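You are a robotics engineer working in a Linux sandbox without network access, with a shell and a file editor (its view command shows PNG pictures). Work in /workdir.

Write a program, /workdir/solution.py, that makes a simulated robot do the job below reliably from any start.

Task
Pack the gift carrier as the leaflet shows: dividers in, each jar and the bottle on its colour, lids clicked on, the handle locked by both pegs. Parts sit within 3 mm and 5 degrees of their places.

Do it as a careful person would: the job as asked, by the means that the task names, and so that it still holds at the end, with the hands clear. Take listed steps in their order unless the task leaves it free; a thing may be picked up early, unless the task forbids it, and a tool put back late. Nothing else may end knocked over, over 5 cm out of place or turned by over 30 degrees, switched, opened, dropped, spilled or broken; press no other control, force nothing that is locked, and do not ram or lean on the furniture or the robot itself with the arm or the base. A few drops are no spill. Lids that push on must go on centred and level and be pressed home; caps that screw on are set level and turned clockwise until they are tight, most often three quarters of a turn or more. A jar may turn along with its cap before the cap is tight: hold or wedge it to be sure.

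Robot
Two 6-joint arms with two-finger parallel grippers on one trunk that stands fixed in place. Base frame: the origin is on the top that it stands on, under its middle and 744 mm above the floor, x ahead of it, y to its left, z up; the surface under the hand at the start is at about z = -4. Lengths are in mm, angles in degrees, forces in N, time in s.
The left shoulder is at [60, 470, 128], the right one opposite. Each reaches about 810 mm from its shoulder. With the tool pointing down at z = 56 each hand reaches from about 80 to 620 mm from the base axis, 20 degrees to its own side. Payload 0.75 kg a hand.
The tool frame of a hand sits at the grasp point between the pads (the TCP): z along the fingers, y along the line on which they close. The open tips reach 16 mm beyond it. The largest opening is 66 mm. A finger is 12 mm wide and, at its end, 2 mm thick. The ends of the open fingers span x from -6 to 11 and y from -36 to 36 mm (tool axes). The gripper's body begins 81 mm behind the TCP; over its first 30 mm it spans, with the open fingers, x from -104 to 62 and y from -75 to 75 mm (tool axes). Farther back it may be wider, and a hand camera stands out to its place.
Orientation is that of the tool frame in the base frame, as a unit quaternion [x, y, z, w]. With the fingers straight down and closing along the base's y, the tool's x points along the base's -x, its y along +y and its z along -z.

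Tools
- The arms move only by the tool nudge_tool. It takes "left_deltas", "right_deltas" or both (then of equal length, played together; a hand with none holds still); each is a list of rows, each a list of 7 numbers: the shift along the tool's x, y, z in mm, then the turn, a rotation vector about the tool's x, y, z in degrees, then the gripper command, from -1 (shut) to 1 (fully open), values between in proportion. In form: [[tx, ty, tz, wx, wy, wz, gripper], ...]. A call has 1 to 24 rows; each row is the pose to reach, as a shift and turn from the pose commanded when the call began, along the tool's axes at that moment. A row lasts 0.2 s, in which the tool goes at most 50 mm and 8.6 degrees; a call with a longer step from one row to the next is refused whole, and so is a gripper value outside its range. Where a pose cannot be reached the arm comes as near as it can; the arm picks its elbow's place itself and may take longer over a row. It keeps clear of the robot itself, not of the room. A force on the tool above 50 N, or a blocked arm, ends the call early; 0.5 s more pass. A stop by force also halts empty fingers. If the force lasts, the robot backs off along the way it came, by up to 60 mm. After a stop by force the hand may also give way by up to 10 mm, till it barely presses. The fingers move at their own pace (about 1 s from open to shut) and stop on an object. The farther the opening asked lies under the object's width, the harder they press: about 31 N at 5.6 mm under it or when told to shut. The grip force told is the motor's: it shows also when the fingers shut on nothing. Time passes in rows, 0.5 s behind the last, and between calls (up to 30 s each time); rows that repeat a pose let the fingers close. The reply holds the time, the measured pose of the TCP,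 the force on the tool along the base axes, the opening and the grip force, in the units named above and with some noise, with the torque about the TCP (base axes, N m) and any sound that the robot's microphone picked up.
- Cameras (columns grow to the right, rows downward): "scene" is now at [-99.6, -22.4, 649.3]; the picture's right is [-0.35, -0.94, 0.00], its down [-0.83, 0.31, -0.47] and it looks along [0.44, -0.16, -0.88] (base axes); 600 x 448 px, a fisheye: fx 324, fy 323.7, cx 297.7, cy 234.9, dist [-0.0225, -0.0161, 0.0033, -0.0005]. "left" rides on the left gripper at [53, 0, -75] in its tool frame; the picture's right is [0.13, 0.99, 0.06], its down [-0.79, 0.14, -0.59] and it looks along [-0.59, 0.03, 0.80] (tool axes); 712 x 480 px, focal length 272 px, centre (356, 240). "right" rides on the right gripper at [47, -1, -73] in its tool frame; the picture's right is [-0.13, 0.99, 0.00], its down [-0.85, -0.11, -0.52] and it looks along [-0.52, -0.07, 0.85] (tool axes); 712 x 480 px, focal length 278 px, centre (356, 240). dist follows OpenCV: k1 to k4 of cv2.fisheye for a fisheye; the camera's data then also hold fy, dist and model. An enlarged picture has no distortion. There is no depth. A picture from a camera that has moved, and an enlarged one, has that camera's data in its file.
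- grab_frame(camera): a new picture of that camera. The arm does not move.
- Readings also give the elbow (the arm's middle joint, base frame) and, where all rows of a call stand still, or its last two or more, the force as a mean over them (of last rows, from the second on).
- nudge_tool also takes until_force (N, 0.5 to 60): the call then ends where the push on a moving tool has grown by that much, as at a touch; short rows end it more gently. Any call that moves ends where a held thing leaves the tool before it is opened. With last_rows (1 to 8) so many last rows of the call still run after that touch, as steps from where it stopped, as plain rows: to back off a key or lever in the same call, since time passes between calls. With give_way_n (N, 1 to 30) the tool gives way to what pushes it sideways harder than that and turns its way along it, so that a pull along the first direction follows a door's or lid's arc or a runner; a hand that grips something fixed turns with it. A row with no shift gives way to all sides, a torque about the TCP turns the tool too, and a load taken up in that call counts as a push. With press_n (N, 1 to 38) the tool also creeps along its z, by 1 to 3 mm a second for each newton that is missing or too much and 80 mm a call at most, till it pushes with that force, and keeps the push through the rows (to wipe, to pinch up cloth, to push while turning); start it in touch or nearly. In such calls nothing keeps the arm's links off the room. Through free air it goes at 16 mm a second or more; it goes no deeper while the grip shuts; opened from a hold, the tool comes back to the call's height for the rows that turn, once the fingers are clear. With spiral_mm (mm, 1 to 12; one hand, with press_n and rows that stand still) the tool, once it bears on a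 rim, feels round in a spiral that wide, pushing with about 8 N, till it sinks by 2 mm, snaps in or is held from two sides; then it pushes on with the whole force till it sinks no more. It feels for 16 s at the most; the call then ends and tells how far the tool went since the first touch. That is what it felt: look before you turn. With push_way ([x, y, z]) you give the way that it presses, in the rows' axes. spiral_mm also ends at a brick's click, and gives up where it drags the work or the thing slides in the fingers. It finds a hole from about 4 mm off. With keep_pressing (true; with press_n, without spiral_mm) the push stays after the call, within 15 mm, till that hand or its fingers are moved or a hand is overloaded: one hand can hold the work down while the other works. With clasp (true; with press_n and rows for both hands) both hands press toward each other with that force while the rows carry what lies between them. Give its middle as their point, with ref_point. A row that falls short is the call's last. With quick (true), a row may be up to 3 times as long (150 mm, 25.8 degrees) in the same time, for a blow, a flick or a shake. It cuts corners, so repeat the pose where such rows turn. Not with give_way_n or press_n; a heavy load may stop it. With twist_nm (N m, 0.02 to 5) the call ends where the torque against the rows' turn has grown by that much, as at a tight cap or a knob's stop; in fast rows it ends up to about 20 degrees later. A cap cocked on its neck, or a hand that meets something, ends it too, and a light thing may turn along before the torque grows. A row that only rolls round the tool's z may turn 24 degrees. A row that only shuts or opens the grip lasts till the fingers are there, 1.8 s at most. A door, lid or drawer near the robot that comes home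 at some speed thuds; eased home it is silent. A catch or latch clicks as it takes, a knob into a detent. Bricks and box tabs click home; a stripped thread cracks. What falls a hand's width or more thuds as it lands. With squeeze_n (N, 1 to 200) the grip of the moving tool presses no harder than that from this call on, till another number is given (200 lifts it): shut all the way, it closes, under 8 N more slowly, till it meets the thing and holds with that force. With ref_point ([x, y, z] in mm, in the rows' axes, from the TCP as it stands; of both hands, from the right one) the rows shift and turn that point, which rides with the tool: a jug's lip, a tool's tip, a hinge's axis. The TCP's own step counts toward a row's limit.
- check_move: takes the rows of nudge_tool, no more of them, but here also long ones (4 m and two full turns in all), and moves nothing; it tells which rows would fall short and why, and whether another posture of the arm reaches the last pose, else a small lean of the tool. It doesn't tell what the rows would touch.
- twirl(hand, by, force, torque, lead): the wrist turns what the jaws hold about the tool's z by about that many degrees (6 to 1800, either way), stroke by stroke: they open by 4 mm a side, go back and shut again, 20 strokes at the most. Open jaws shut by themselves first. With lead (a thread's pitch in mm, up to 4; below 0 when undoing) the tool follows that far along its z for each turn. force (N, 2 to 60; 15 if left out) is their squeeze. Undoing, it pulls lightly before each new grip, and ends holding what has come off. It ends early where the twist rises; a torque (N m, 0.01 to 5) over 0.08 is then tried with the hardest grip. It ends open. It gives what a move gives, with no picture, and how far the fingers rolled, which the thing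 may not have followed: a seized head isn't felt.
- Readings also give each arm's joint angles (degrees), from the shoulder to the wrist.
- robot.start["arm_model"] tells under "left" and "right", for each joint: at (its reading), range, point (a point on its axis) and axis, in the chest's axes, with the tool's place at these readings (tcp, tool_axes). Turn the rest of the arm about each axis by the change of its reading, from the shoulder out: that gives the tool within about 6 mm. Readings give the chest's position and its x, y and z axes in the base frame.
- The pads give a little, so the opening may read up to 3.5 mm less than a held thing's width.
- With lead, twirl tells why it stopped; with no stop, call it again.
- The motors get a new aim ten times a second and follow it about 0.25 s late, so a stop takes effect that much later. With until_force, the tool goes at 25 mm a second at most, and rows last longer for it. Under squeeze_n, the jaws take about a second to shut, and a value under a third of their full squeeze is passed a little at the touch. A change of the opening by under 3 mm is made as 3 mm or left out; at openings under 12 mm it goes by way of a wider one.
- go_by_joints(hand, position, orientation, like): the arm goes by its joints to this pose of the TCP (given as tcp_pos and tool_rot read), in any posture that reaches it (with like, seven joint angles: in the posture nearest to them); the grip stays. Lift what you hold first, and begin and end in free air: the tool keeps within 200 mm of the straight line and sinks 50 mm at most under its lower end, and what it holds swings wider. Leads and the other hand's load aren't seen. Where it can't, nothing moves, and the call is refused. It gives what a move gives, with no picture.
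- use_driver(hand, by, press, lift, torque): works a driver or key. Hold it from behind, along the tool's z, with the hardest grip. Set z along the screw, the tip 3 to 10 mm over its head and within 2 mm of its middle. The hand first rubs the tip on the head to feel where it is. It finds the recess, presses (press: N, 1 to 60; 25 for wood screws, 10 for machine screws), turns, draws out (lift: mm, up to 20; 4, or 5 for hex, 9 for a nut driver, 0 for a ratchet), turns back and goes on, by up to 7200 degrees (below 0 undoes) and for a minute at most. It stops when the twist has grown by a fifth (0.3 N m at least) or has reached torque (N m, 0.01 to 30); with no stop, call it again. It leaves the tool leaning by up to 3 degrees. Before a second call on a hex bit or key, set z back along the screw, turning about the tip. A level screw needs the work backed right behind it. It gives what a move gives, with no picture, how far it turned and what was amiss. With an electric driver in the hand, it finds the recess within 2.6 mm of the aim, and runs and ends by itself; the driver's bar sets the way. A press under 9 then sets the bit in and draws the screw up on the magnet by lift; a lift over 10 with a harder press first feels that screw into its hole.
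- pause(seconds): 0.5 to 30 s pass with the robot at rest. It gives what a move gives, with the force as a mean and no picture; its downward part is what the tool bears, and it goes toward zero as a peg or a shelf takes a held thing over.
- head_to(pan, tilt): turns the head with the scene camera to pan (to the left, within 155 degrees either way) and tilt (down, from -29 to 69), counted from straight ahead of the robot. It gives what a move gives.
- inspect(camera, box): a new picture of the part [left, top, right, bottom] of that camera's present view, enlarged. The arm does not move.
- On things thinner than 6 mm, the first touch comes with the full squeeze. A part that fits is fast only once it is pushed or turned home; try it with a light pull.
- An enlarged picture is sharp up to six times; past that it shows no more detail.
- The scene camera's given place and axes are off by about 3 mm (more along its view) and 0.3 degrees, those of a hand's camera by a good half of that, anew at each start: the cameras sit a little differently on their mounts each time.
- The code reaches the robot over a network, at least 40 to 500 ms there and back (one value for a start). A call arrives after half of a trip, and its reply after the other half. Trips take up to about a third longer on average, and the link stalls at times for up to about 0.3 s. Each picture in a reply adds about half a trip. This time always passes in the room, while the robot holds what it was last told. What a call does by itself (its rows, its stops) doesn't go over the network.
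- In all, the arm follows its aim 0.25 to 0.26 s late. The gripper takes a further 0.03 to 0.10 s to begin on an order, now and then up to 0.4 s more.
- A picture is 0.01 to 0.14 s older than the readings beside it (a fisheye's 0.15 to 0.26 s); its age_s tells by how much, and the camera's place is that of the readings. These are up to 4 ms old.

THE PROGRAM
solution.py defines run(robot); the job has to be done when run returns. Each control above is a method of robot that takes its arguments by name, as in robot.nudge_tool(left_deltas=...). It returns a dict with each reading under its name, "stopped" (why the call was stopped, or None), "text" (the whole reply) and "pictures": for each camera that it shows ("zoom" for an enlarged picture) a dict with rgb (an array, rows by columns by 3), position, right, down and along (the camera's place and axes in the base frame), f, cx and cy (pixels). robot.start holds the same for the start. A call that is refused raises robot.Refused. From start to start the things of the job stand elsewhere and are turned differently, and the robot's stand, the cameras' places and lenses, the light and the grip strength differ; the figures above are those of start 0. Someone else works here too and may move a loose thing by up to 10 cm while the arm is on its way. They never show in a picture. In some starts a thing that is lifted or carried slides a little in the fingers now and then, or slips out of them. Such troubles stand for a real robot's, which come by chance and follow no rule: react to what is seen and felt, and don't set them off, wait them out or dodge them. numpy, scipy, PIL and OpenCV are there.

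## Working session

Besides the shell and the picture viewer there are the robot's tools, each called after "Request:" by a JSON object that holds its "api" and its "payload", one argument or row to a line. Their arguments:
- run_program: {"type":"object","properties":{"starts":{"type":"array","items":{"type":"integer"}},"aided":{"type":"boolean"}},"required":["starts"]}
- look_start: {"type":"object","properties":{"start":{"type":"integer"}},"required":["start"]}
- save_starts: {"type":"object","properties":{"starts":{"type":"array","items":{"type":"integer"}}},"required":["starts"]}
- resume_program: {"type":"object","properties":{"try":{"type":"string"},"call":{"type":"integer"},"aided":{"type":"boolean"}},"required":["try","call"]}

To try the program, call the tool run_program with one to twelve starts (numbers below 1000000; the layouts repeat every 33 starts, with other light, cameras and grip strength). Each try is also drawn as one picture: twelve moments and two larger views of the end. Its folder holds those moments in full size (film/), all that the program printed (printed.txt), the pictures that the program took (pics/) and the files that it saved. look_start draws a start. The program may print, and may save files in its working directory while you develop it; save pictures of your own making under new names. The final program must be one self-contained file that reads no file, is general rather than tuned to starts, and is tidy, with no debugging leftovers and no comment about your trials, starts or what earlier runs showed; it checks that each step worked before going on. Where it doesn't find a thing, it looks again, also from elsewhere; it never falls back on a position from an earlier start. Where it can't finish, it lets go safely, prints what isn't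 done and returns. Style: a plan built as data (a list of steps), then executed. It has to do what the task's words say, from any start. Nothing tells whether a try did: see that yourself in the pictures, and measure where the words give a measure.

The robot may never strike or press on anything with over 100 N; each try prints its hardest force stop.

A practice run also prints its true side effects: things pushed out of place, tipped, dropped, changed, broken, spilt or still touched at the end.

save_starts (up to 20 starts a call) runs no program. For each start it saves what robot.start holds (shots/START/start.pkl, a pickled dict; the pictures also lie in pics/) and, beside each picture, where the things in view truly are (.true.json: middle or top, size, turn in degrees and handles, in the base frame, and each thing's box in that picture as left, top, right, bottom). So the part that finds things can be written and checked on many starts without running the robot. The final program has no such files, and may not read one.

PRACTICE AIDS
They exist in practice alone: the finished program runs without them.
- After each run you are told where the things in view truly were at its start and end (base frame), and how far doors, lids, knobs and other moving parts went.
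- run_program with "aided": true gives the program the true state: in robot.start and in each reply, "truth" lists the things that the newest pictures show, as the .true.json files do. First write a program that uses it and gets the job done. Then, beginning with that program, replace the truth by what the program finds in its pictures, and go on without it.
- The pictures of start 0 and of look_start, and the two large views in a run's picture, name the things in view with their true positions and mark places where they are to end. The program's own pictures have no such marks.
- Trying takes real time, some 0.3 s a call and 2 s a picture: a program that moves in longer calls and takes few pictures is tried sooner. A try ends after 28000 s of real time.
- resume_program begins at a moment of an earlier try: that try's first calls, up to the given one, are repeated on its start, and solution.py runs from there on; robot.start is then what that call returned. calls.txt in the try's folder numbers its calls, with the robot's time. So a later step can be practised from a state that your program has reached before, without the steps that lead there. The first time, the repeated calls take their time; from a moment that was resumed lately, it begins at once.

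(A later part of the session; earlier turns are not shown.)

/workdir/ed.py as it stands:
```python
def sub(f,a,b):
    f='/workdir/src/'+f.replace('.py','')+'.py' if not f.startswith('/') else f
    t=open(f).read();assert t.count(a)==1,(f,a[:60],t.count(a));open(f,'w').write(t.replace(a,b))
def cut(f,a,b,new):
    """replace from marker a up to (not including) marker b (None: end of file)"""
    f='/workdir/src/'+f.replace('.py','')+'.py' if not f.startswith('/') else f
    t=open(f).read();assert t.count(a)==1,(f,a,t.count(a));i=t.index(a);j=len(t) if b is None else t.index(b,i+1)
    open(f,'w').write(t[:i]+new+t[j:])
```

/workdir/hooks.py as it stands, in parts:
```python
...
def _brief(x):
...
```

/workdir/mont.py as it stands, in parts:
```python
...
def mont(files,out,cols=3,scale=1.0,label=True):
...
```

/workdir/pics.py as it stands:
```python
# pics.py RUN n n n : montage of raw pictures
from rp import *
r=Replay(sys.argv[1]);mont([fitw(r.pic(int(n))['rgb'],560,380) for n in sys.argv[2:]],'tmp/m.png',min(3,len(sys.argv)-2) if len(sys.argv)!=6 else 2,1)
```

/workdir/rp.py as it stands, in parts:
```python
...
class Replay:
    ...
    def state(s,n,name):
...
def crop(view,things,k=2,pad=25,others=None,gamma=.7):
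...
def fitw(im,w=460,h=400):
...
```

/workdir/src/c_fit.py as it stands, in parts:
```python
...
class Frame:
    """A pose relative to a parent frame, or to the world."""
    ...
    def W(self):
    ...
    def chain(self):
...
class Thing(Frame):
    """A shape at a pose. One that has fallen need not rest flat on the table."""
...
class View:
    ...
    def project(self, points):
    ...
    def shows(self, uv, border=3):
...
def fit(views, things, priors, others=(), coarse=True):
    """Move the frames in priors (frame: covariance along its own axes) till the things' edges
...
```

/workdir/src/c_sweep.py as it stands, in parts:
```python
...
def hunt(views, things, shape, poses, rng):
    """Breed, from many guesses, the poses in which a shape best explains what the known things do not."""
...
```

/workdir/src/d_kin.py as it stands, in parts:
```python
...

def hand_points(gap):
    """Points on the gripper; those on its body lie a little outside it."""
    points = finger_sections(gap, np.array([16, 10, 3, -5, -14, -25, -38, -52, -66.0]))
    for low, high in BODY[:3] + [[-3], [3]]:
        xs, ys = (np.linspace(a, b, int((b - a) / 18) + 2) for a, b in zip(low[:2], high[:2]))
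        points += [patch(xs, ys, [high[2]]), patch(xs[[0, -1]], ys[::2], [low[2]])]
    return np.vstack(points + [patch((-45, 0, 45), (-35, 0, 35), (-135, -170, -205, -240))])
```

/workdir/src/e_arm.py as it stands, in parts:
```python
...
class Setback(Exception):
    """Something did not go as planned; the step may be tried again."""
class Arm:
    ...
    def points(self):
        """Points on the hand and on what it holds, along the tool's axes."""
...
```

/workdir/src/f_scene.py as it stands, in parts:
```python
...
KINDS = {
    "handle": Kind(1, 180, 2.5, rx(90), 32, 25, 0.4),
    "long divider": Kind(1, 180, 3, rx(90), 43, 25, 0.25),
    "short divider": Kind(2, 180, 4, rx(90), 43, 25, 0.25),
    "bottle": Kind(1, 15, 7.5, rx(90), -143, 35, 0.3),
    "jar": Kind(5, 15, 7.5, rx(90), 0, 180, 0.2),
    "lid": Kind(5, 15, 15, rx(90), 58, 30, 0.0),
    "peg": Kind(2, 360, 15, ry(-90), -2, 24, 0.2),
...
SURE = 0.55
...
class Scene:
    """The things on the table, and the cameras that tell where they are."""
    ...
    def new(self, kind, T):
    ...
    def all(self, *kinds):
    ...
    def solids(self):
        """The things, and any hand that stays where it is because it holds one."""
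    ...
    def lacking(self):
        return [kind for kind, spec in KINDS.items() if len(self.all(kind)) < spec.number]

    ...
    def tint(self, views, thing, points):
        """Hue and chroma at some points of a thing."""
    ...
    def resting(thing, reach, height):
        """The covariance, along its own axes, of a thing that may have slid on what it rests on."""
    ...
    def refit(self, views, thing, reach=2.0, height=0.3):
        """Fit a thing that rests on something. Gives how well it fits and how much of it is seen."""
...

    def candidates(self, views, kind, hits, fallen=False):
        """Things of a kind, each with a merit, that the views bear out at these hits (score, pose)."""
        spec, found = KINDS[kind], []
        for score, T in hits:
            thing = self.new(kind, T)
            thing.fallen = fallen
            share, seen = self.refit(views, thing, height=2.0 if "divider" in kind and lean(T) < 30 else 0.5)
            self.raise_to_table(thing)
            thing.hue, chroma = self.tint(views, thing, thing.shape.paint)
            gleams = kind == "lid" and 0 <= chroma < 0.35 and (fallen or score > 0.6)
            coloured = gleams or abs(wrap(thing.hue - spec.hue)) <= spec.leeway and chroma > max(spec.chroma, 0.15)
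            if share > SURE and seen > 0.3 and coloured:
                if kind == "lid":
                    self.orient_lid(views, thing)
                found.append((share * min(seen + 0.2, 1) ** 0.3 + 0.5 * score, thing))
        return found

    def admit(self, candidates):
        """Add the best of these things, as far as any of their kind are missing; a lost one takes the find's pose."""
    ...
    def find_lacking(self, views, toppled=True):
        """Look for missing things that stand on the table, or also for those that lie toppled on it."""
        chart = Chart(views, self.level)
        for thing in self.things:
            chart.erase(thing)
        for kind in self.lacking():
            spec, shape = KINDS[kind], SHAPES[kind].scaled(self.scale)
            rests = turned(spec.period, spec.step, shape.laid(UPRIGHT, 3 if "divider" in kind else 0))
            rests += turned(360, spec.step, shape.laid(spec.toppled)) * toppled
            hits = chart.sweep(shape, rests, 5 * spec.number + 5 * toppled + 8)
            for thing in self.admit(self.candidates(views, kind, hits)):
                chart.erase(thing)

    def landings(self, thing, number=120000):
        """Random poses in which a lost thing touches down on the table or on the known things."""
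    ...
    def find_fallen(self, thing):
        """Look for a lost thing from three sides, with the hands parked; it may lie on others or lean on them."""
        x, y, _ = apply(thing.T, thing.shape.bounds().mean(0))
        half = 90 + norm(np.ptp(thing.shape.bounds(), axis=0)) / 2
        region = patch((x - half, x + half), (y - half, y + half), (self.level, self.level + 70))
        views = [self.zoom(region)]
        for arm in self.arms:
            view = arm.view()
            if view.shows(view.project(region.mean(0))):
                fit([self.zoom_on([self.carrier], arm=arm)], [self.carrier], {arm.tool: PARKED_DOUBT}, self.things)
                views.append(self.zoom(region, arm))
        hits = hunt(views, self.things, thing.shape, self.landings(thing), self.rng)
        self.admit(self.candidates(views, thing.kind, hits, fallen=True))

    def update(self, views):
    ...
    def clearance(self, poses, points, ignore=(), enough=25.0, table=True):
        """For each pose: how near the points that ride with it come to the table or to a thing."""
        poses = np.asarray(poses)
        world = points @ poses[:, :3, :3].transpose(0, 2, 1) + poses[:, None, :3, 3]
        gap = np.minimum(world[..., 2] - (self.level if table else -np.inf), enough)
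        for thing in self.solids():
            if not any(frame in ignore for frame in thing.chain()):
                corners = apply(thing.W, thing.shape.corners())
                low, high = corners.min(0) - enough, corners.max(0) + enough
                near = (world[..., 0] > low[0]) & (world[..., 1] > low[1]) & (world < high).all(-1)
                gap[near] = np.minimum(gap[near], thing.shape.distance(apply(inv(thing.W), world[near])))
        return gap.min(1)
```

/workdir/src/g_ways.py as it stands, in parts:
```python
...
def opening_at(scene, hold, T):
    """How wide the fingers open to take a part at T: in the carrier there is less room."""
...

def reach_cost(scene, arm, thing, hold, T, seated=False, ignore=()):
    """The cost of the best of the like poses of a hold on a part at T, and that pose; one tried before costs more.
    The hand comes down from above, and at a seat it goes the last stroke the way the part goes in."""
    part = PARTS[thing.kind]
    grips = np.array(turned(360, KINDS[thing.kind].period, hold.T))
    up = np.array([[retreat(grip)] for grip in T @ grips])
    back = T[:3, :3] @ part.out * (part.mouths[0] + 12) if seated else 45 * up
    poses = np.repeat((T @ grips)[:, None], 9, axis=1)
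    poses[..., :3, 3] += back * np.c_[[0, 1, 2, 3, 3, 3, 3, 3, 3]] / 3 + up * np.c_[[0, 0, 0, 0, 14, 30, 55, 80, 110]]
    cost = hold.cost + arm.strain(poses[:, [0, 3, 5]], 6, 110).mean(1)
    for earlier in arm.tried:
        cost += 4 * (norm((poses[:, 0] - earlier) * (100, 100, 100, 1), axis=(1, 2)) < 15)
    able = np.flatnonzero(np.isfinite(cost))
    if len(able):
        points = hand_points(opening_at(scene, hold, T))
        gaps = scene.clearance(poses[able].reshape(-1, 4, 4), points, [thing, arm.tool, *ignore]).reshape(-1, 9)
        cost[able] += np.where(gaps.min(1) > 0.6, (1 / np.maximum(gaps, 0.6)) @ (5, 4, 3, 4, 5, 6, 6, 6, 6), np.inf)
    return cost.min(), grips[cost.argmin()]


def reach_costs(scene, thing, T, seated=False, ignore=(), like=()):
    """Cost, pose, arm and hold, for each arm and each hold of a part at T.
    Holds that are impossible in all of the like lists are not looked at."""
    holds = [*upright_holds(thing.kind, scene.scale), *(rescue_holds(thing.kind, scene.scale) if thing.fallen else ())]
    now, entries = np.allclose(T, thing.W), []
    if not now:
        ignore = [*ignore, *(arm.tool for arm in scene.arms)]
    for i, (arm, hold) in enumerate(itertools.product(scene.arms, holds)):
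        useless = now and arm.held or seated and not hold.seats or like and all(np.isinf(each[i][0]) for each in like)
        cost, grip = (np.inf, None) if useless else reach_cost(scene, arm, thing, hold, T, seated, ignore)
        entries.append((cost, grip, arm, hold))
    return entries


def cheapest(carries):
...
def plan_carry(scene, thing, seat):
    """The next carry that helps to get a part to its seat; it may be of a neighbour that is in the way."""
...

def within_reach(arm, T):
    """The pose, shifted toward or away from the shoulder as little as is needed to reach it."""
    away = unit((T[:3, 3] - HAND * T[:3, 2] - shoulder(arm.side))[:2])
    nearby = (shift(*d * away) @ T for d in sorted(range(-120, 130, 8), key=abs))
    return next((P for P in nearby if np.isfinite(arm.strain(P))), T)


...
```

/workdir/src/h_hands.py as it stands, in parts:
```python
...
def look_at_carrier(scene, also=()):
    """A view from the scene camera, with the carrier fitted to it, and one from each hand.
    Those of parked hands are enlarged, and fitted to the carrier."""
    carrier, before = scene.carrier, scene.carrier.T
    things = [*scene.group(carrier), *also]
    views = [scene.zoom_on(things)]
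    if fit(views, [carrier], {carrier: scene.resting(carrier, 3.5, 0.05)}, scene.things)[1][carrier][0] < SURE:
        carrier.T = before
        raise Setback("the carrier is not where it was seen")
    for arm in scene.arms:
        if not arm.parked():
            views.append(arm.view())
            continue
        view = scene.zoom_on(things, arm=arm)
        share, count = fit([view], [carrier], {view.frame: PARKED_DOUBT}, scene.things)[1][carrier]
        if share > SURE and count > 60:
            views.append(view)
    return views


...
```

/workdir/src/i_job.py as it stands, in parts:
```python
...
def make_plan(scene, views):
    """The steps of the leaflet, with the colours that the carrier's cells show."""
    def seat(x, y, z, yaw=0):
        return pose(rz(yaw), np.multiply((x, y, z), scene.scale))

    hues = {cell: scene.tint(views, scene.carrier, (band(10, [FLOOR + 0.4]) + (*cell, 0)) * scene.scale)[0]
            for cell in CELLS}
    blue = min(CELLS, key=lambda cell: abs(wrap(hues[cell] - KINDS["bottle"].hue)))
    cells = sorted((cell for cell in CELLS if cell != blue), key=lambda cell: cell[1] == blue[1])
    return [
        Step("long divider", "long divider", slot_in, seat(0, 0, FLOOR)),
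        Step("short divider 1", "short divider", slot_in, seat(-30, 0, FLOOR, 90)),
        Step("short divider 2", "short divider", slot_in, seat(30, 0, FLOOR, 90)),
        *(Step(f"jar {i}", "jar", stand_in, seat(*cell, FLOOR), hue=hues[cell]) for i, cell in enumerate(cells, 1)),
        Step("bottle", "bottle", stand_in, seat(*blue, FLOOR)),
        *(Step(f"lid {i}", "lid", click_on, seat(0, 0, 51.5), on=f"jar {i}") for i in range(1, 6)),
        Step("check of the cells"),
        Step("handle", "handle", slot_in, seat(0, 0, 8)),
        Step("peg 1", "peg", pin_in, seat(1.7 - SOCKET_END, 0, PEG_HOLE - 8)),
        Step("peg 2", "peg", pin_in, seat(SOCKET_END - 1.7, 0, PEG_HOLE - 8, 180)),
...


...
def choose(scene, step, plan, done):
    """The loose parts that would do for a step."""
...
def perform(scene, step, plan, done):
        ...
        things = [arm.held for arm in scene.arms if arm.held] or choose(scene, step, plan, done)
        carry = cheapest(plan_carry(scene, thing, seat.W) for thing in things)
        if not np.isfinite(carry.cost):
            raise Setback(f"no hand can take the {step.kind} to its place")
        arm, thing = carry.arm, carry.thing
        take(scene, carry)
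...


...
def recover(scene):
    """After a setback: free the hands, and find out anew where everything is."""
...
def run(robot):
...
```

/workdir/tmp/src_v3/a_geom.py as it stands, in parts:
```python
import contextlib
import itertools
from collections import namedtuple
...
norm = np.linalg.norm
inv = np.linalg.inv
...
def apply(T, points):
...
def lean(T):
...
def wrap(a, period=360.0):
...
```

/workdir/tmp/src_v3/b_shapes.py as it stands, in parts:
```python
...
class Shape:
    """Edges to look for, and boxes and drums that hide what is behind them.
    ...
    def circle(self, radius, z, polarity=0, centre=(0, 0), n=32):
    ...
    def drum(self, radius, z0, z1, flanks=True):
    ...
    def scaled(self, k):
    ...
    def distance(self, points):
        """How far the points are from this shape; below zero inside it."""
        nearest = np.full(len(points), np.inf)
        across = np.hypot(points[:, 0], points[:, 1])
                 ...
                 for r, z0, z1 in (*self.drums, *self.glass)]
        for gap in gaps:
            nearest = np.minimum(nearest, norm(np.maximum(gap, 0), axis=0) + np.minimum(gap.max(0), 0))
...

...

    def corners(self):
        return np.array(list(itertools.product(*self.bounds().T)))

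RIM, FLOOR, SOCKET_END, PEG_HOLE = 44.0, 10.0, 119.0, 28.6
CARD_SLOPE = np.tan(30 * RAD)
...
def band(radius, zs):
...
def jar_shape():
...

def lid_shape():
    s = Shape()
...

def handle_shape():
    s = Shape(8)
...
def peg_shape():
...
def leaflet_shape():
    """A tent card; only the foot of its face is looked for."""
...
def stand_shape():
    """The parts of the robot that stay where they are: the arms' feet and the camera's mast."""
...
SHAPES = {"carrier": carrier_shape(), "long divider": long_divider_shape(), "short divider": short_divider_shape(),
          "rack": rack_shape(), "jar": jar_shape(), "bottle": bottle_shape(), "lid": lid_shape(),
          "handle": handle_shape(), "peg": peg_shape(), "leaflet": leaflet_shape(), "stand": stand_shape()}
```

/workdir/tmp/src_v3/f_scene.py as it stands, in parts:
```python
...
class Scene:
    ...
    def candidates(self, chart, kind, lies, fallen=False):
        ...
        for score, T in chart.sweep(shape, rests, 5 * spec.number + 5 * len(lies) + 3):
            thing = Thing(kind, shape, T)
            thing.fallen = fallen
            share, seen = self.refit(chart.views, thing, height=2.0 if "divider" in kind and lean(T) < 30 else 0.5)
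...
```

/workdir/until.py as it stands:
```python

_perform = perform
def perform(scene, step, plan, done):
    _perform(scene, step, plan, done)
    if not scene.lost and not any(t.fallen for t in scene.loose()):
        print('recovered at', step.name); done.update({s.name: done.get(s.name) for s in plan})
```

```bash
cd /workdir && python3 lg.py 027_start35 24 48 "XXX" 160 | head -48; ./py pics.py 027_start35 30 31
```

```text
24 fingers 0 34.9
25 mv 5 [226.5 104.6 100.0] miss [1.1 -.5 .3] [0 -.3 .1] gap 34.9
25 >hold_out left
26 mv 11 [289.9 -50.0 165.9] miss [-.6 1.2 1.6] [.2 -.2 -.2] gap 34.9
26 >watch left
28 fit [27,28] long divider .83/154 | pads[.3 0 -1.9 .1 .4 .5]
28 fit [27,28] long divider .83/154 | pads[.3 0 -1.9 .1 .4 .5]
28 fit [27,28] long divider .83/154 | pads[0 0 0 0 0 0]
28 rel [2.0 2.8 -.1 -.4 -.8 .3] pads [.3 0 -1.9 .1 .4 .5] fix [0 0 0 0 0 0]
28 >take right long divider@[267,-129,146] cost 4.5 tilt 12 seat q[34,23,84,48,100,-39]
29 fingers 20.4 20.4
30 mv 14 [334.5 -148.9 201.7] miss [-2.1 -.7 3.3] [.2 -.1 .2] gap 20.4
30 >locate right long divider@[267,-129,146]
32 fit [31,32] long divider .81/163 | long divider[0 .7 .1 -.6 0 -.4] tool[-.2 -.1 -.6 .1 -.1 0]
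32 fit [31,32] long divider .82/163 | long divider[0 -.1 0 0 0 0] tool[0 -.1 -.1 0 0 0]
33 fit [31] handle .81/91 | handle[1.1 .4 .1 0 0 -.2]
33 fit [31,33] bottle .77/215 | bottle[-.6 .7 .9 0 0 0]
33 fit [33] jar .81/122 | jar[-.1 0 0 0 0 0]
33 fit [31,33] jar .75/176 | jar[-.2 .3 0 0 0 0]
33 fit [33] jar .74/105 | jar[-.2 .1 0 0 0 0]
33 fit [31,33] lid .72/164 | lid[.6 .9 .4 0 0 0]
34 mv 4 [319.2 -143.2 190.2] miss [-1.3 -.1 1.4] [0 .2 .1] gap 20.4
35 mv 6 [294.7 -133.9 169.8] miss [.7 -.3 -.7] [.1 -.1 .1] gap 20.4
36 mv 1 [294.7 -133.9 169.8] miss [.5 -.1 -.8] [.1 -.1 .1] gap 20.4
37 fingers 0 7.3
38 fingers 47.9 47.9
39 mv 11 [261.9 -17.5 210.9] miss [.5 -.7 .7] [-.3 0 -.1] gap 47.9
39 >slot_in right
40 mv 19 [310.0 325.0 320.0] miss [.5 -.4 -1.3] [.2 .1 -.2] gap 47.9
41 mv 13 [200.0 -14.8 91.3] miss [-1.7 .3 .1] [.3 .3 .4] gap 7.3
41 >watch right
42 fit [42] carrier .86/331 | carrier[.1 .1 0 0 0 0]
43 fit [43] carrier .86/426 | frame[0 -.3 .1 -.1 0 0]
44 fit [42,43,44] long divider .75/233 | pads[-.6 -.2 -1.0 .3 -.1 .1]
44 fit [42,43,44] long divider .76/230 | pads[-.6 -.2 -1.0 .3 -.1 .1]
44 fit [42,43,44] long divider .78/230 carrier .87/882 | pads[.1 .2 0 -.1 -.3 -.1] carrier[0 0 0 0 0 0] tool[-.1 -.4 0 -.2 .2 .1]
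44 rel [.2 1.7 48.3 .3 -.3 .2] pads [-.5 0 -1.0 .2 -.4 .1] fix [-.1 -.4 0 -.2 .2 .1]
45 mv 4 [200.0 -14.9 81.3] miss [0 -.6 -1.0] [.1 0 -.1] gap 7.3
46 mv 1 [200.0 -14.9 81.3] miss [1.6 .3 -.1] [.1 -.4 -.2] gap 7.3
47 mv 1 [200.0 -14.9 81.3] miss [0 -.5 -.1] [-.1 .1 -.3] gap 7.3
48 mv 1 [200.0 -14.9 81.3] miss [.4 1.3 0] [.4 -.1 .2] gap 7.3Traceback (most recent call last):
  File "/workdir/pics.py", line 3, in <module>
    r=Replay(sys.argv[1]);mont([fitw(r.pic(int(n))['rgb'],560,380) for n in sys.argv[2:]],'tmp/m.png',min(3,len(sys.argv)-2) if len(sys.argv)!=6 else 2,1)
                                     ~~~~~^^^^^^^^
  File "/workdir/rp.py", line 21, in pic
    def pic(s,n): return list(s.reply(n)['pictures'].values())[0]
                         ~~~~~~~~~~~~~~~~~~~~~~~~~~~~~~~~~~~~~^^^
IndexError: list index out of range
```

```bash
cd /workdir && python3 build.py resume 024_start42 366 until.py; ./py pics.py 027_start35 31 32
```

```text
2435 lines
```

Request:
{"api": "resume_program", "payload": {
  "try": "024_start42",
  "call": 366,
  "aided": true
}}

```text
start 42: the program ran to its end; ended at 891 s after 219 calls; force stops 0; side effects: none; picture: runs/028_start42/film.png
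truly, at the start (base frame, mm): gift carrier middle [273.0, 31.0, 16.0], turned -85.0 degrees; long divider middle [339.0, 266.0, 15.0], turned 79.0 degrees; short divider middle [300.0, 274.0, 15.0], turned 79.0 degrees; short divider middle [261.0, 281.0, 15.0], turned 79.0 degrees; star anise jar middle [448.0, -347.0, 25.0], turned -86.0 degrees; cinnamon jar middle [176.0, -246.0, 25.0], turned 16.0 degrees; clove jar middle [295.0, -179.0, 25.0], turned 9.0 degrees; cardamom jar middle [312.0, -297.0, 25.0], turned -93.0 degrees; coriander jar middle [426.0, -223.0, 25.0], turned -153.0 degrees; fish sauce bottle middle [353.0, -251.0, 41.0], turned 22.0 degrees; carrying handle middle [424.0, 153.0, 57.0], turned -100.0 degrees; locking peg middle [195.0, 415.0, 2.0], turned 21.0 degrees; locking peg middle [240.0, -195.0, 2.0], turned 17.0 degrees; jar lid middle [142.0, -165.0, 1.0], turned 58.0 degrees; jar lid middle [502.0, 304.0, 1.0], turned -93.0 degrees; jar lid middle [172.0, -345.0, 1.0], turned -69.0 degrees
truly, at the end (base frame, mm): gift carrier middle [273.0, 31.0, 16.0], turned -85.0 degrees; long divider middle [274.0, 31.0, 21.0], turned 95.0 degrees; short divider middle [277.0, 1.0, 21.0], turned -175.0 degrees; short divider middle [271.0, 61.0, 21.0], turned -175.0 degrees; star anise jar middle [238.0, 88.0, 35.0], turned -41.0 degrees; cinnamon jar middle [243.0, 27.0, 35.0], turned -2.0 degrees; clove jar middle [248.0, -32.0, 35.0], turned 14.0 degrees; cardamom jar middle [296.0, 92.0, 35.0], turned -104.0 degrees; coriander jar middle [309.0, -26.0, 35.0], turned -148.0 degrees; fish sauce bottle middle [302.0, 33.0, 51.0], turned 34.0 degrees; carrying handle middle [424.0, 153.0, 57.0], turned -100.0 degrees; locking peg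 middle [195.0, 415.0, 2.0], turned 21.0 degrees; locking peg middle [240.0, -195.0, 2.0], turned 17.0 degrees; jar lid middle [296.0, 92.0, 63.0], turned 93.0 degrees; jar lid middle [243.0, 27.0, 63.0], turned 137.0 degrees; jar lid middle [309.0, -26.0, 63.0], turned -140.0 degrees
lid 5: the carrier is not where it was seen
recovered at lid 5
calls 219 cpu 309
```

```bash
cd /workdir && python3 lg.py 028_start42 0 220 "fit|mv|watch|rel |locate|fingers" 170 | head -70
```

```text
0 >recover
9 >find_fallen lid@[228,9,88]
16 NOT FOUND lid [228.00 9.00 95.00] lean 0
16 scene carrier@[270,31,-7] leaflet@[507,-11,-7] handle@[424,152,-8] lid@[436,-19,-8] lid@[165,-346,-8] lid@[502,302,-8] peg@[196,416,-8] peg@[235,-195,-8] rack@[300,274,-8
16 >search_table
16 >perform lid 2
16 >take left lid@[502,302,-8] cost 5.8 tilt 12 seat q[-19,40,71,-4,81,-16]
23 >click_on left
48 TEXT heard: snap
54 >measure jar@[241,29,3] left
54 MEASURED jar .8 0 [-.75 .05 .24] [0 .02 0] seat [0,30]
54 >perform lid 3
54 >take right lid@[436,-19,-8] cost 5.8 tilt 16 seat q[51,44,65,0,54,-9]
63 >click_on right
86 TEXT heard: snap
92 >measure jar@[236,89,3] right
92 MEASURED jar .4 0 [.18 -.12 .31] [.02 -.02 0] seat [60,30]
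92 >perform lid 4
92 >take right lid@[165,-346,-8] cost 6.6 tilt 24 seat q[50,1,140,-2,62,6]
100 >click_on right
123 TEXT heard: snap
129 >measure jar@[306,-26,3] right
129 MEASURED jar .8 0 [.55 -.52 .10] [.01 .01 0] seat [-60,-30]
129 >perform lid 5
129 >take right lid@[51,-318,8] cost 41.1 tilt 135 [66.0,-204.0] q[71,12,137,14,73,-164]
138 >set_down right
144 >let_go right
148 >take right lid@[65,-205,15] cost 10.2 tilt 48 seat q[125,-3,153,-73,43,-41]
158 >click_on right
161 SETBACK the carrier is not where it was seen
161 >recover
171 scene carrier@[270,31,-7] leaflet@[507,-11,-7] handle@[424,152,-8] peg@[196,416,-8] peg@[235,-195,-8] rack@[300,274,-8]
171 >put_aside right
171 >set_down right
176 >let_go right
179 >search_table
179 >perform lid 5
179 >take right lid@[331,-180,-7] cost 7.4 tilt 16 seat q[47,13,119,3,31,-17]
188 >click_on right
211 TEXT heard: snap
217 >measure jar@[294,92,3] right
217 MEASURED jar 1.5 0 [-.91 1.22 .24] [.01 -.01 0] seat [60,-30]
```

View /workdir/tmp/m.png

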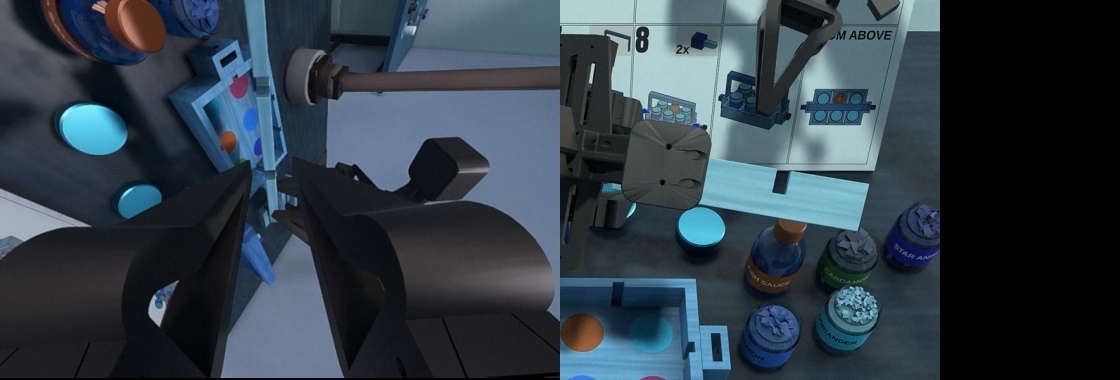

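```bash
cd /workdir && sed -i "s/\['rgb'\],560/['rgb'][:,:,::-1],560/" pics.py && python3 lg.py 028_start42 158 161 "mv" 170; cat > t66.py <<'E'
from rp import *
import cProfile,pstats
r=Replay(sys.argv[1]);scene,step,plan,done=r.state(int(sys.argv[2]),'perform')
seat=Frame(step.seat, done[step.on] if step.on else scene.carrier)
def f():
    for t in choose(scene,step,plan,done): 
        c=plan_carry(scene,t,seat.W);print(dev._brief(c) if c.arm else c)
cProfile.run('f()','tmp/prof');pstats.Stats('tmp/prof').sort_stats('cumtime').print_stats(14)
E
./py t66.py 028_start42 129 | cut -c1-130
```

```text
158 >click_on right
160 >watch right
161 fit [161] carrier 0/0 | carrier[0 0 0 0 0 0]
161 SETBACK the carrier is not where it was seen
161 >recover
right lid@[51, -318, 8] cost 41.1 tilt 135 [66.0, -204.0] q[71, 12, 137, 14, 73, -164]
Tue Jan  5 07:43:22 2027    tmp/prof

         19884472 function calls (19625711 primitive calls) in 72.132 seconds

   Ordered by: cumulative time
   List reduced from 206 to 14 due to restriction <14>

   ncalls  tottime  percall  cumtime  percall filename:lineno(function)
        1    0.000    0.000   72.132   72.132 {built-in method builtins.exec}
        1    0.000    0.000   72.132   72.132 <string>:1(<module>)
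        1    0.000    0.000   72.132   72.132 /workdir/t66.py:5(f)
        1    0.000    0.000   72.132   72.132 /workdir/src/g_ways.py:178(plan_carry)
        2    0.001    0.000   72.131   36.066 /workdir/src/g_ways.py:163(carry_toward)
     5058    6.971    0.001   65.364    0.013 /workdir/src/f_scene.py:356(clearance)
      100    0.019    0.000   62.395    0.624 /workdir/src/g_ways.py:82(reach_costs)
     3892    0.533    0.000   62.260    0.016 /workdir/src/g_ways.py:62(reach_cost)
        2    0.004    0.002   58.618   29.309 /workdir/src/g_ways.py:146(carry_upright)
   103188   12.743    0.000   43.520    0.000 /workdir/src/b_shapes.py:103(distance)
  1943547   37.970    0.000   37.970    0.000 {method 'reduce' of 'numpy.ufunc' objects}
   844679    0.292    0.000   19.892    0.000 {method 'max' of 'numpy.ndarray' objects}
```

```bash
cd /workdir && cat > e64.py <<'E'
from ed import *
f='g_ways'
cut(f,'''    able = np.flatnonzero(np.isfinite(cost))''','def reach_costs','''    best, points = (np.inf, None), hand_points(opening_at(scene, hold, T))
    for i in np.argsort(cost):
        if cost[i] + 2.3 < best[0]:
            gaps = scene.clearance(poses[i], points, [thing, arm.tool, *ignore])
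            total = cost[i] + (1 / gaps) @ (5, 4, 3, 4, 5, 6, 6, 6, 6) if gaps.min() > 0.6 else np.inf
            best = (total, grips[i]) if total < best[0] else best
    return best


''')
f='f_scene'
cut(f,'''        for thing in self.solids():
            if not any''','        return gap.min(1)','''        first, last = world.min((0, 1)), world.max((0, 1))
        for thing in self.solids():
            corners = apply(thing.W, thing.shape.corners())
            low, high = corners.min(0) - enough, corners.max(0) + enough
            if (first < high).all() and (last > low).all() and not any(frame in ignore for frame in thing.chain()):
                near = (world[..., 0] > low[0]) & (world[..., 1] > low[1]) & (world < high).all(-1)
                if near.any():
                    gap[near] = np.minimum(gap[near], thing.shape.distance(apply(inv(thing.W), world[near])))
''')
sub('b_shapes','''    def corners(self):''','''    @functools.lru_cache(200)
    def corners(self):''')
sub('d_kin','def hand_points(gap):','@functools.lru_cache(200)\ndef hand_points(gap):')
sub('a_geom','import itertools','import functools\nimport itertools')
f='h_hands'
sub(f,'''    if fit(views, [carrier], {carrier: scene.resting(carrier, 3.5, 0.05)}, scene.things)[1][carrier][0] < SURE:
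        carrier.T = before
        raise Setback("the carrier is not where it was seen")
''','''    share, count = fit(views, [carrier], {carrier: scene.resting(carrier, 3.5, 0.05)}, scene.things)[1][carrier]
    if share < SURE or count < 30:
        carrier.T = before
        if count >= 30:
            raise Setback("the carrier is not where it was seen")
''')
f='i_job'
sub(f,'''        carry = cheapest(plan_carry(scene, thing, seat.W) for thing in things)
        if not np.isfinite(carry.cost):
            raise Setback(f"no hand can take the {step.kind} to its place")
''','''        carry = next_carry(scene, things, seat.W)
''')
sub('g_ways','def within_reach','''def next_carry(scene, things, seat):
    """The best carry for any of these like parts; one that has fallen is fetched first."""
    for fallen in (True, False):
        carry = cheapest(plan_carry(scene, thing, seat) for thing in things if thing.fallen == fallen)
        if np.isfinite(carry.cost):
            return carry
    raise Setback(f"no hand can take the {things[0].kind} to its place")


def within_reach''')
E
python3 e64.py; ./py t66.py 028_start42 129 | cut -c1-130 | head -20;  python3 build.py resume 024_start52 470 until.py
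```

```text
right lid@[51, -318, 8] cost 41.1 tilt 135 [66.0, -204.0] q[71, 12, 137, 14, 73, -164]
Tue Jan  5 07:44:31 2027    tmp/prof

         18768285 function calls (18388196 primitive calls) in 56.103 seconds

   Ordered by: cumulative time
   List reduced from 198 to 14 due to restriction <14>

   ncalls  tottime  percall  cumtime  percall filename:lineno(function)
        1    0.000    0.000   56.108   56.108 {built-in method builtins.exec}
        1    0.000    0.000   56.107   56.107 <string>:1(<module>)
        1    0.000    0.000   56.107   56.107 /workdir/t66.py:5(f)
        1    0.000    0.000   56.107   56.107 /workdir/src/g_ways.py:179(plan_carry)
        2    0.001    0.000   56.107   28.053 /workdir/src/g_ways.py:164(carry_toward)
      100    0.019    0.000   52.707    0.527 /workdir/src/g_ways.py:83(reach_costs)
     3892    0.572    0.000   52.570    0.014 /workdir/src/g_ways.py:62(reach_cost)
    16791    4.122    0.000   49.197    0.003 /workdir/src/f_scene.py:356(clearance)
        2    0.003    0.001   44.594   22.297 /workdir/src/g_ways.py:147(carry_upright)
    55546   10.960    0.000   37.122    0.001 /workdir/src/b_shapes.py:103(distance)
  2959648   28.804    0.000   28.804    0.000 {method 'reduce' of 'numpy.ufunc' objects}
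2450 lines
```

Request:
{"api": "resume_program", "payload": {
  "try": "024_start52",
  "call": 470,
  "aided": true
}}

```text
start 52: the program ran to its end; ended at 661 s after 55 calls; force stops 0; side effects: none; picture: runs/029_start52/film.png
truly, at the start (base frame, mm): gift carrier middle [205.0, -24.0, 17.0], turned 83.0 degrees; long divider middle [199.0, 261.0, 16.0], turned 142.0 degrees; short divider middle [173.0, 228.0, 16.0], turned 142.0 degrees; short divider middle [146.0, 195.0, 16.0], turned 142.0 degrees; star anise jar middle [408.0, -164.0, 26.0], turned -75.0 degrees; cinnamon jar middle [271.0, -176.0, 26.0], turned -88.0 degrees; clove jar middle [289.0, -275.0, 26.0], turned 110.0 degrees; cardamom jar middle [404.0, -319.0, 26.0], turned -76.0 degrees; coriander jar middle [246.0, -390.0, 26.0], turned -69.0 degrees; fish sauce bottle middle [341.0, -156.0, 43.0], turned -38.0 degrees; carrying handle middle [322.0, 203.0, 60.0], turned -82.0 degrees; locking peg middle [46.0, 314.0, 2.0], turned 22.0 degrees; locking peg middle [110.0, -309.0, 2.0], turned -177.0 degrees; jar lid middle [72.0, -204.0, 2.0], turned -75.0 degrees; jar lid middle [148.0, -254.0, 2.0], turned -112.0 degrees; jar lid middle [365.0, 378.0, 2.0], turned 17.0 degrees
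truly, at the end (base frame, mm): gift carrier middle [205.0, -25.0, 17.0], turned 83.0 degrees; long divider middle [205.0, -25.0, 22.0], turned 83.0 degrees; short divider middle [200.0, -56.0, 22.0], turned 173.0 degrees; short divider middle [208.0, 6.0, 22.0], turned 173.0 degrees; star anise jar middle [228.0, -93.0, 37.0], turned 8.0 degrees; cinnamon jar middle [236.0, -31.0, 37.0], turned -103.0 degrees; clove jar middle [243.0, 36.0, 37.0], turned 111.0 degrees; cardamom jar middle [166.0, -86.0, 37.0], turned -54.0 degrees; coriander jar middle [181.0, 41.0, 37.0], turned -91.0 degrees; fish sauce bottle middle [172.0, -22.0, 54.0], turned -52.0 degrees; carrying handle middle [322.0, 203.0, 60.0], turned -82.0 degrees; locking peg middle [46.0, 314.0, 2.0], turned 22.0 degrees; locking peg middle [110.0, -309.0, 2.0], turned -177.0 degrees; jar lid middle [228.0, -93.0, 67.0], turned -113.0 degrees; jar lid middle [236.0, -31.0, 67.0], turned -134.0 degrees; jar lid middle [243.0, 36.0, 67.0], turned -51.0 degrees
recovered at lid 4
calls 55 cpu 6
```

```bash
cd /workdir && cat > e65.py <<'E'
from ed import *
f='g_ways'
cut(f,'''    best, points = (np.inf, None), hand_points''','def reach_costs','''    best, points = (np.inf, None), hand_points(opening_at(scene, hold, T))
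    least = cost + tightness((poses[..., 2, :3] @ points.T).min(-1) + poses[..., 2, 3] - scene.level)
    for i in np.argsort(least):
        if least[i] + 0.3 < best[0]:
            total = cost[i] + tightness(scene.clearance(poses[i], points, [thing, arm.tool, *ignore]))
            best = (total, grips[i]) if total < best[0] else best
    return best


''')
sub(f,'def reach_cost(','''def tightness(gaps):
    """A cost of the gaps round the hand at nine stages of its way, from the hold outward."""
    return np.where(gaps > 0.6, (5, 4, 3, 4, 5, 6, 6, 6, 6) / np.clip(gaps, 0.6, 25), np.inf).sum(-1)


def reach_cost(''')
cut('b_shapes','''        nearest = np.full(len(points), np.inf)''','''        for gap in gaps:''','''        nearest, at = np.full(len(points), np.inf), np.ascontiguousarray(points.T)
        gaps = [np.maximum(low - at, at - high) for low, high in self.boxes[..., None]]
        gaps += [np.array([norm(at[:2], axis=0) - r, np.maximum(z0 - at[2], at[2] - z1)])
                 for r, z0, z1 in (*self.drums, *self.glass)]
''')
E
python3 e65.py; ./py t66.py 028_start42 129 | cut -c1-130 | head -22;  python3 build.py resume 024_start47 615 until.py
```

```text
right lid@[51, -318, 8] cost 41.1 tilt 135 [66.0, -204.0] q[71, 12, 137, 14, 73, -164]
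Tue Jan  5 07:52:59 2027    tmp/prof

         10096706 function calls (9954173 primitive calls) in 15.084 seconds

   Ordered by: cumulative time
   List reduced from 202 to 14 due to restriction <14>

   ncalls  tottime  percall  cumtime  percall filename:lineno(function)
        1    0.000    0.000   15.088   15.088 {built-in method builtins.exec}
        1    0.000    0.000   15.088   15.088 <string>:1(<module>)
        1    0.000    0.000   15.088   15.088 /workdir/t66.py:5(f)
        1    0.000    0.000   15.088   15.088 /workdir/src/g_ways.py:184(plan_carry)
        2    0.001    0.000   15.087    7.544 /workdir/src/g_ways.py:169(carry_toward)
      100    0.016    0.000   11.773    0.118 /workdir/src/g_ways.py:88(reach_costs)
     3892    0.596    0.000   11.636    0.003 /workdir/src/g_ways.py:67(reach_cost)
        2    0.003    0.001   10.817    5.408 /workdir/src/g_ways.py:152(carry_upright)
     5638    1.315    0.000    8.049    0.001 /workdir/src/f_scene.py:356(clearance)
    27262    2.628    0.000    4.834    0.000 /workdir/src/b_shapes.py:103(distance)
  1253230    2.990    0.000    2.990    0.000 {method 'reduce' of 'numpy.ufunc' objects}
     3898    0.641    0.000    2.381    0.001 /workdir/src/e_arm.py:54(strain)
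2454 lines
```

Request:
{"api": "resume_program", "payload": {
  "try": "024_start47",
  "call": 615,
  "aided": true
}}

```text
start 47: the program ran to its end; ended at 1518 s after 372 calls; force stops 0; side effects: none; picture: runs/030_start47/film.png
truly, at the start (base frame, mm): gift carrier middle [268.0, 5.0, 15.0], turned -97.0 degrees; long divider middle [306.0, 219.0, 14.0], turned 84.0 degrees; short divider middle [268.0, 223.0, 14.0], turned 84.0 degrees; short divider middle [231.0, 227.0, 14.0], turned 84.0 degrees; star anise jar middle [367.0, -247.0, 24.0], turned -120.0 degrees; cinnamon jar middle [281.0, -334.0, 24.0], turned -132.0 degrees; clove jar middle [382.0, -147.0, 24.0], turned -30.0 degrees; cardamom jar middle [280.0, -224.0, 24.0], turned -155.0 degrees; coriander jar middle [225.0, -174.0, 24.0], turned -85.0 degrees; fish sauce bottle middle [168.0, -378.0, 39.0], turned 145.0 degrees; carrying handle middle [396.0, 133.0, 54.0], turned -107.0 degrees; locking peg middle [100.0, 295.0, 2.0], turned 138.0 degrees; locking peg middle [322.0, 360.0, 2.0], turned 112.0 degrees; jar lid middle [101.0, -107.0, 2.0], turned -110.0 degrees; jar lid middle [189.0, -285.0, 2.0], turned -89.0 degrees; jar lid middle [88.0, -286.0, 2.0], turned 5.0 degrees
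truly, at the end (base frame, mm): gift carrier middle [268.0, 5.0, 15.0], turned -96.0 degrees; long divider middle [268.0, 5.0, 20.0], turned 84.0 degrees; short divider middle [265.0, -23.0, 20.0], turned 173.0 degrees; short divider middle [271.0, 32.0, 20.0], turned 174.0 degrees; star anise jar middle [246.0, 64.0, 33.0], turned -111.0 degrees; cinnamon jar middle [240.0, 8.0, 33.0], turned -130.0 degrees; clove jar middle [234.0, -49.0, 33.0], turned -40.0 degrees; cardamom jar middle [304.0, 53.0, 33.0], turned -153.0 degrees; coriander jar middle [290.0, -54.0, 33.0], turned -129.0 degrees; fish sauce bottle middle [296.0, 2.0, 48.0], turned 112.0 degrees; carrying handle middle [396.0, 133.0, 54.0], turned -107.0 degrees; locking peg middle [100.0, 295.0, 2.0], turned 138.0 degrees; locking peg middle [322.0, 360.0, 2.0], turned 112.0 degrees; jar lid middle [240.0, 8.0, 59.0], turned -158.0 degrees; jar lid middle [234.0, -49.0, 59.0], turned -113.0 degrees; jar lid middle [304.0, 53.0, 59.0], turned 99.0 degrees
jar 5: no jar for it is to be seen
jar 5: no jar for it is to be seen
jar 5: no jar for it is to be seen
jar 5: no jar for it is to be seen
jar 5: no jar for it is to be seen
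jar 5: no jar for it is to be seen
jar 5: no jar for it is to be seen
jar 5: no jar for it is to be seen
calls 372 cpu 119
```

```bash
cd /workdir && python3 lg.py 030_start47 0 75 "fit|mv" 170 | head -14; ./py t61.py 030_start47 $(grep ">find_fallen" runs/030_start47/log.txt | head -2 | awk '{print $1}')
```

```text
0 >recover
9 >find_fallen jar@[295,49,35]
16 NOT FOUND jar [295.00 50.00 64.00] lean 0
16 scene carrier@[260,1,-5] leaflet@[468,-139,-6] handle@[390,128,-6] peg@[96,293,-6] peg@[318,354,-6] rack@[263,219,-6] lid@[-106,-261,15]L90
16 >search_table
37 >recover
46 >find_fallen jar@[295,49,35]
53 NOT FOUND jar [295.00 50.00 64.00] lean 0
53 >find_fallen lid@[-106,-261,15]
58 NOT FOUND lid [-113.00 -260.00 15.00] lean 90
58 scene carrier@[260,1,-5] leaflet@[468,-139,-6] handle@[390,128,-6] peg@[96,293,-6] peg@[318,354,-6] rack@[263,219,-6] lid@[-105,-253,15]L90
58 >search_table
9 jar [ 295.05   49.50   34.61]
   0.33 [ 297.00   49.00   52.00] lean 4
   0.33 [ 297.00   48.00   55.00] lean 0
   0.32 [ 297.00   49.00   53.00] lean 1
   0.31 [ 297.00   48.00   53.00] lean 2
   0.31 [ 298.00   48.00   51.00] lean 4
   0.31 [ 298.00   48.00   52.00] lean 3
   0.30 [ 304.00   50.00   48.00] lean 28
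time 2.597090005874634
46 jar [ 295.05   49.50   34.61]
   0.33 [ 297.00   49.00   53.00] lean 3
   0.32 [ 297.00   48.00   53.00] lean 1
   0.32 [ 305.00   50.00   48.00] lean 28
   0.31 [ 302.00   50.00   47.00] lean 156
   0.31 [ 304.00   50.00   48.00] lean 29
   0.31 [ 297.00   46.00   53.00] lean 6
   0.31 [ 303.00   49.00   49.00] lean 33
   0.31 [ 302.00   50.00   47.00] lean 26
   0.31 [ 305.00   50.00   48.00] lean 31
   0.31 [ 296.00   47.00   53.00] lean 4
   0.30 [ 298.00   48.00   52.00] lean 6
time 2.6323864459991455
```

```bash
cd /workdir && cat > t67.py <<'E'
from rp import *
r=Replay(sys.argv[1]);n=int(sys.argv[2]);scene,=r.state(n,'recover')
_c=Scene.candidates;ims=[]
def cand(s,views,kind,hits,fallen=False,**k):
    out=[]
    for h in hits:
        c=_c(s,views,kind,[h],fallen,**k);out+=c
        for a,t in c:
            print(kind,fallen,'score %.2f merit %.2f'%(h[0],a),t.W[:3,3],round(lean(t.W)),s.tint(views,t,t.shape.paint),s.refit(views,t))
            ims.extend(fitw(crop(v,[t],2,50),300,300) for v in views if v.shows(v.project(t.W[:3,3])))
    return out
Scene.candidates=cand
try: recover(scene)
except Diverged as e: print(e)
mont(ims[:10],'tmp/m.png',5,1)
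E
./py t67.py 030_start47 37
```

```text
lid False score 0.58 merit 0.89 [-104.95 -253.31   14.92] 90 (np.float32(30.995924), np.float32(0.17587017)) (np.float64(0.5962196531845033), np.float64(0.8089887640449438))
lid False score 0.57 merit 0.88 [-71.36 182.25  14.94] 90 (np.float32(31.900864), np.float32(0.2109679)) (np.float64(0.6040167378705964), np.float64(0.7528089887640449))
lid False score 0.56 merit 0.84 [ -98.78 -174.02   14.93] 90 (np.float32(31.899858), np.float32(0.18588337)) (np.float64(0.5823856471151989), np.float64(0.6853932584269663))
lid False score 0.56 merit 0.85 [-102.97 -227.57   14.92] 90 (np.float32(32.579926), np.float32(0.1706279)) (np.float64(0.5699694814015915), np.float64(0.8089887640449438))
lid False score 0.56 merit 0.85 [ -99.71 -185.85   14.93] 90 (np.float32(31.906576), np.float32(0.17335239)) (np.float64(0.569823018208503), np.float64(0.797752808988764))
lid False score 0.55 merit 0.88 [-60.66 322.60  14.98] 90 (np.float32(34.865738), np.float32(0.16119105)) (np.float64(0.65844540964965), np.float64(0.8089887640449438))
```

View /workdir/tmp/m.png

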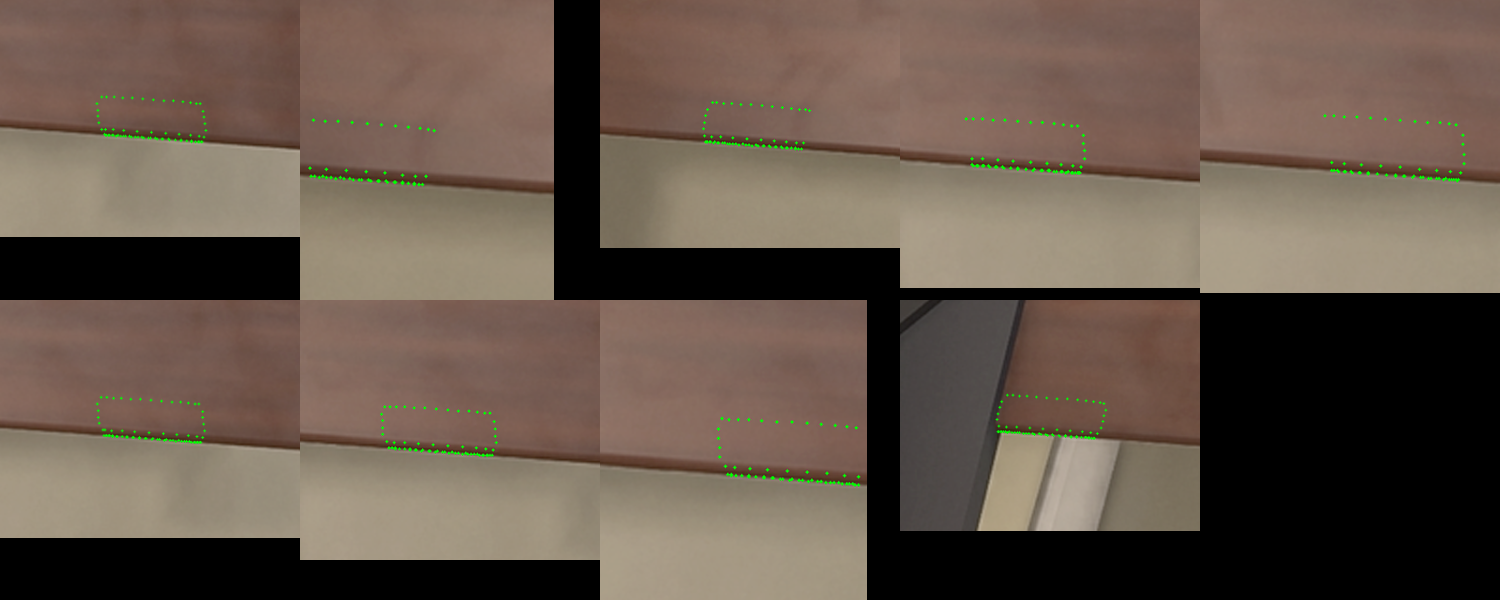

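```bash
cd /workdir && cat > e66.py <<'E'
from ed import *
f='f_scene'
sub(f,'58, 30, 0.0),','58, 30, 0.3),')
cut(f,'''            gleams = kind == "lid"''','''                if kind == "lid":''','''            right_hue = abs(wrap(thing.hue - spec.hue)) <= spec.leeway and chroma > 0.15
            gleams = kind == "lid" and lean(T) < 30 and 0 <= chroma < 0.35 and (right_hue or score > 0.6)
            if share > SURE and seen > 0.3 and (gleams or right_hue and chroma > spec.chroma):
''')
sub(f,'def candidates(self, views, kind, hits, fallen=False):','def candidates(self, views, kind, shape, hits, fallen=False):')
sub(f,'''            thing = self.new(kind, T)
''','''            thing = Thing(kind, shape, T)
''')
sub(f,'self.tint(views, thing, thing.shape.paint)','self.tint(views, thing, shape.paint)')
sub(f,'self.candidates(views, kind, hits)','self.candidates(views, kind, shape, hits)')
sub(f,'''        hits = hunt(views, self.things, thing.shape, self.landings(thing), self.rng)
        self.admit(self.candidates(views, thing.kind, hits, fallen=True))
''','''        shape = SHAPES["closed jar"].scaled(self.scale) if len(self.lost[thing]) > 1 else thing.shape
        hits = hunt(views, self.things, shape, self.landings(thing), self.rng)
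        self.admit(self.candidates(views, thing.kind, shape, hits, fallen=True))
''')
sub(f,'''        return [kind for kind, spec in KINDS.items() if len(self.all(kind)) < spec.number]''','''        riders = [thing for group in self.lost.values() for thing in group if thing.parent]
        kinds = [thing.kind for thing in self.things + riders]
        return [kind for kind, spec in KINDS.items() if kinds.count(kind) < spec.number]''')
f='b_shapes'
cut(f,'def lid_shape():','def handle_shape','''def with_lid(s, height):
    for radius, z, n in ((21.2, 15.5, 48), (22.3, 13.3, 24), (22.3, 0.1, 32)):
        s.circle(radius, height + z, n=n)
    s.drum(22.3, height + 0.1, height + 13.3)
    s.drum(21.2, height + 0.1, height + 15.5, flanks=False)
    return s


def lid_shape():
    s = with_lid(Shape(), 0)
    s.paint = np.vstack([band(8, (0, 15.5)), band(17, (0, 15.5))])
    return s


''')
sub(f,'RIM, FLOOR, SOCKET_END, PEG_HOLE = 44.0, 10.0, 119.0, 28.6','RIM, FLOOR, SOCKET_END, PEG_HOLE, LID_SEAT = 44.0, 10.0, 119.0, 28.6, 51.5')
sub(f,'''          "handle": handle_shape(), "peg": peg_shape(), "leaflet": leaflet_shape(), "stand": stand_shape()}''','''          "closed jar": with_lid(jar_shape(), LID_SEAT), "handle": handle_shape(), "peg": peg_shape(),
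          "leaflet": leaflet_shape(), "stand": stand_shape()}''')
sub('i_job','seat(0, 0, 51.5)','seat(0, 0, LID_SEAT)')
for f in ('/workdir/t61.py','/workdir/t67.py'):
    sub(f,'def cand(s,views,kind,hits','def cand(s,views,kind,shape,hits');sub(f,'_c(s,views,kind,[h]','_c(s,views,kind,shape,[h]')
E
python3 e66.py; ./py t61.py 030_start47 9 46
```

```text
9 jar [ 295.05   49.50   34.61]
   0.37 [ 299.00   50.00   33.00] lean 2 ('0.98', array([ 297.00,   48.00,   33.00]), 0, False)
   0.36 [ 296.00   49.00   33.00] lean 1 ('0.97', array([ 297.00,   48.00,   33.00]), 0, False)
   0.36 [ 297.00   49.00   34.00] lean 3 ('0.96', array([ 297.00,   48.00,   33.00]), 0, False)
   0.35 [ 294.00   48.00   33.00] lean 5 ('0.97', array([ 297.00,   48.00,   33.00]), 0, False)
   0.35 [ 298.00   49.00   34.00] lean 3 ('0.96', array([ 297.00,   48.00,   33.00]), 0, False)
   0.35 [ 293.00   49.00   33.00] lean 6 ('0.97', array([ 297.00,   48.00,   33.00]), 0, False)
   0.35 [ 299.00   49.00   34.00] lean 4 ('0.97', array([ 297.00,   48.00,   33.00]), 0, False)
   0.34 [ 299.00   48.00   34.00] lean 4 ('0.96', array([ 297.00,   48.00,   33.00]), 0, False)
time 2.4920754432678223
46 jar [ 295.05   49.50   34.61]
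   0.38 [ 298.00   49.00   33.00] lean 1 ('0.97', array([ 297.00,   48.00,   33.00]), 0, False)
   0.37 [ 294.00   49.00   33.00] lean 6 ('0.97', array([ 297.00,   48.00,   33.00]), 0, False)
   0.36 [ 298.00   48.00   34.00] lean 3 ('0.97', array([ 297.00,   48.00,   33.00]), 0, False)
   0.36 [ 298.00   49.00   34.00] lean 1 ('0.96', array([ 297.00,   48.00,   33.00]), 0, False)
   0.36 [ 294.00   49.00   33.00] lean 4 ('0.96', array([ 297.00,   48.00,   33.00]), 0, False)
   0.35 [ 298.00   49.00   34.00] lean 2 ('0.97', array([ 297.00,   48.00,   33.00]), 0, False)
   0.35 [ 297.00   49.00   33.00] lean 1 ('0.96', array([ 297.00,   48.00,   33.00]), 0, False)
   0.35 [ 298.00   50.00   34.00] lean 5 ('0.96', array([ 297.00,   48.00,   33.00]), 0, False)
time 2.4995031356811523
```

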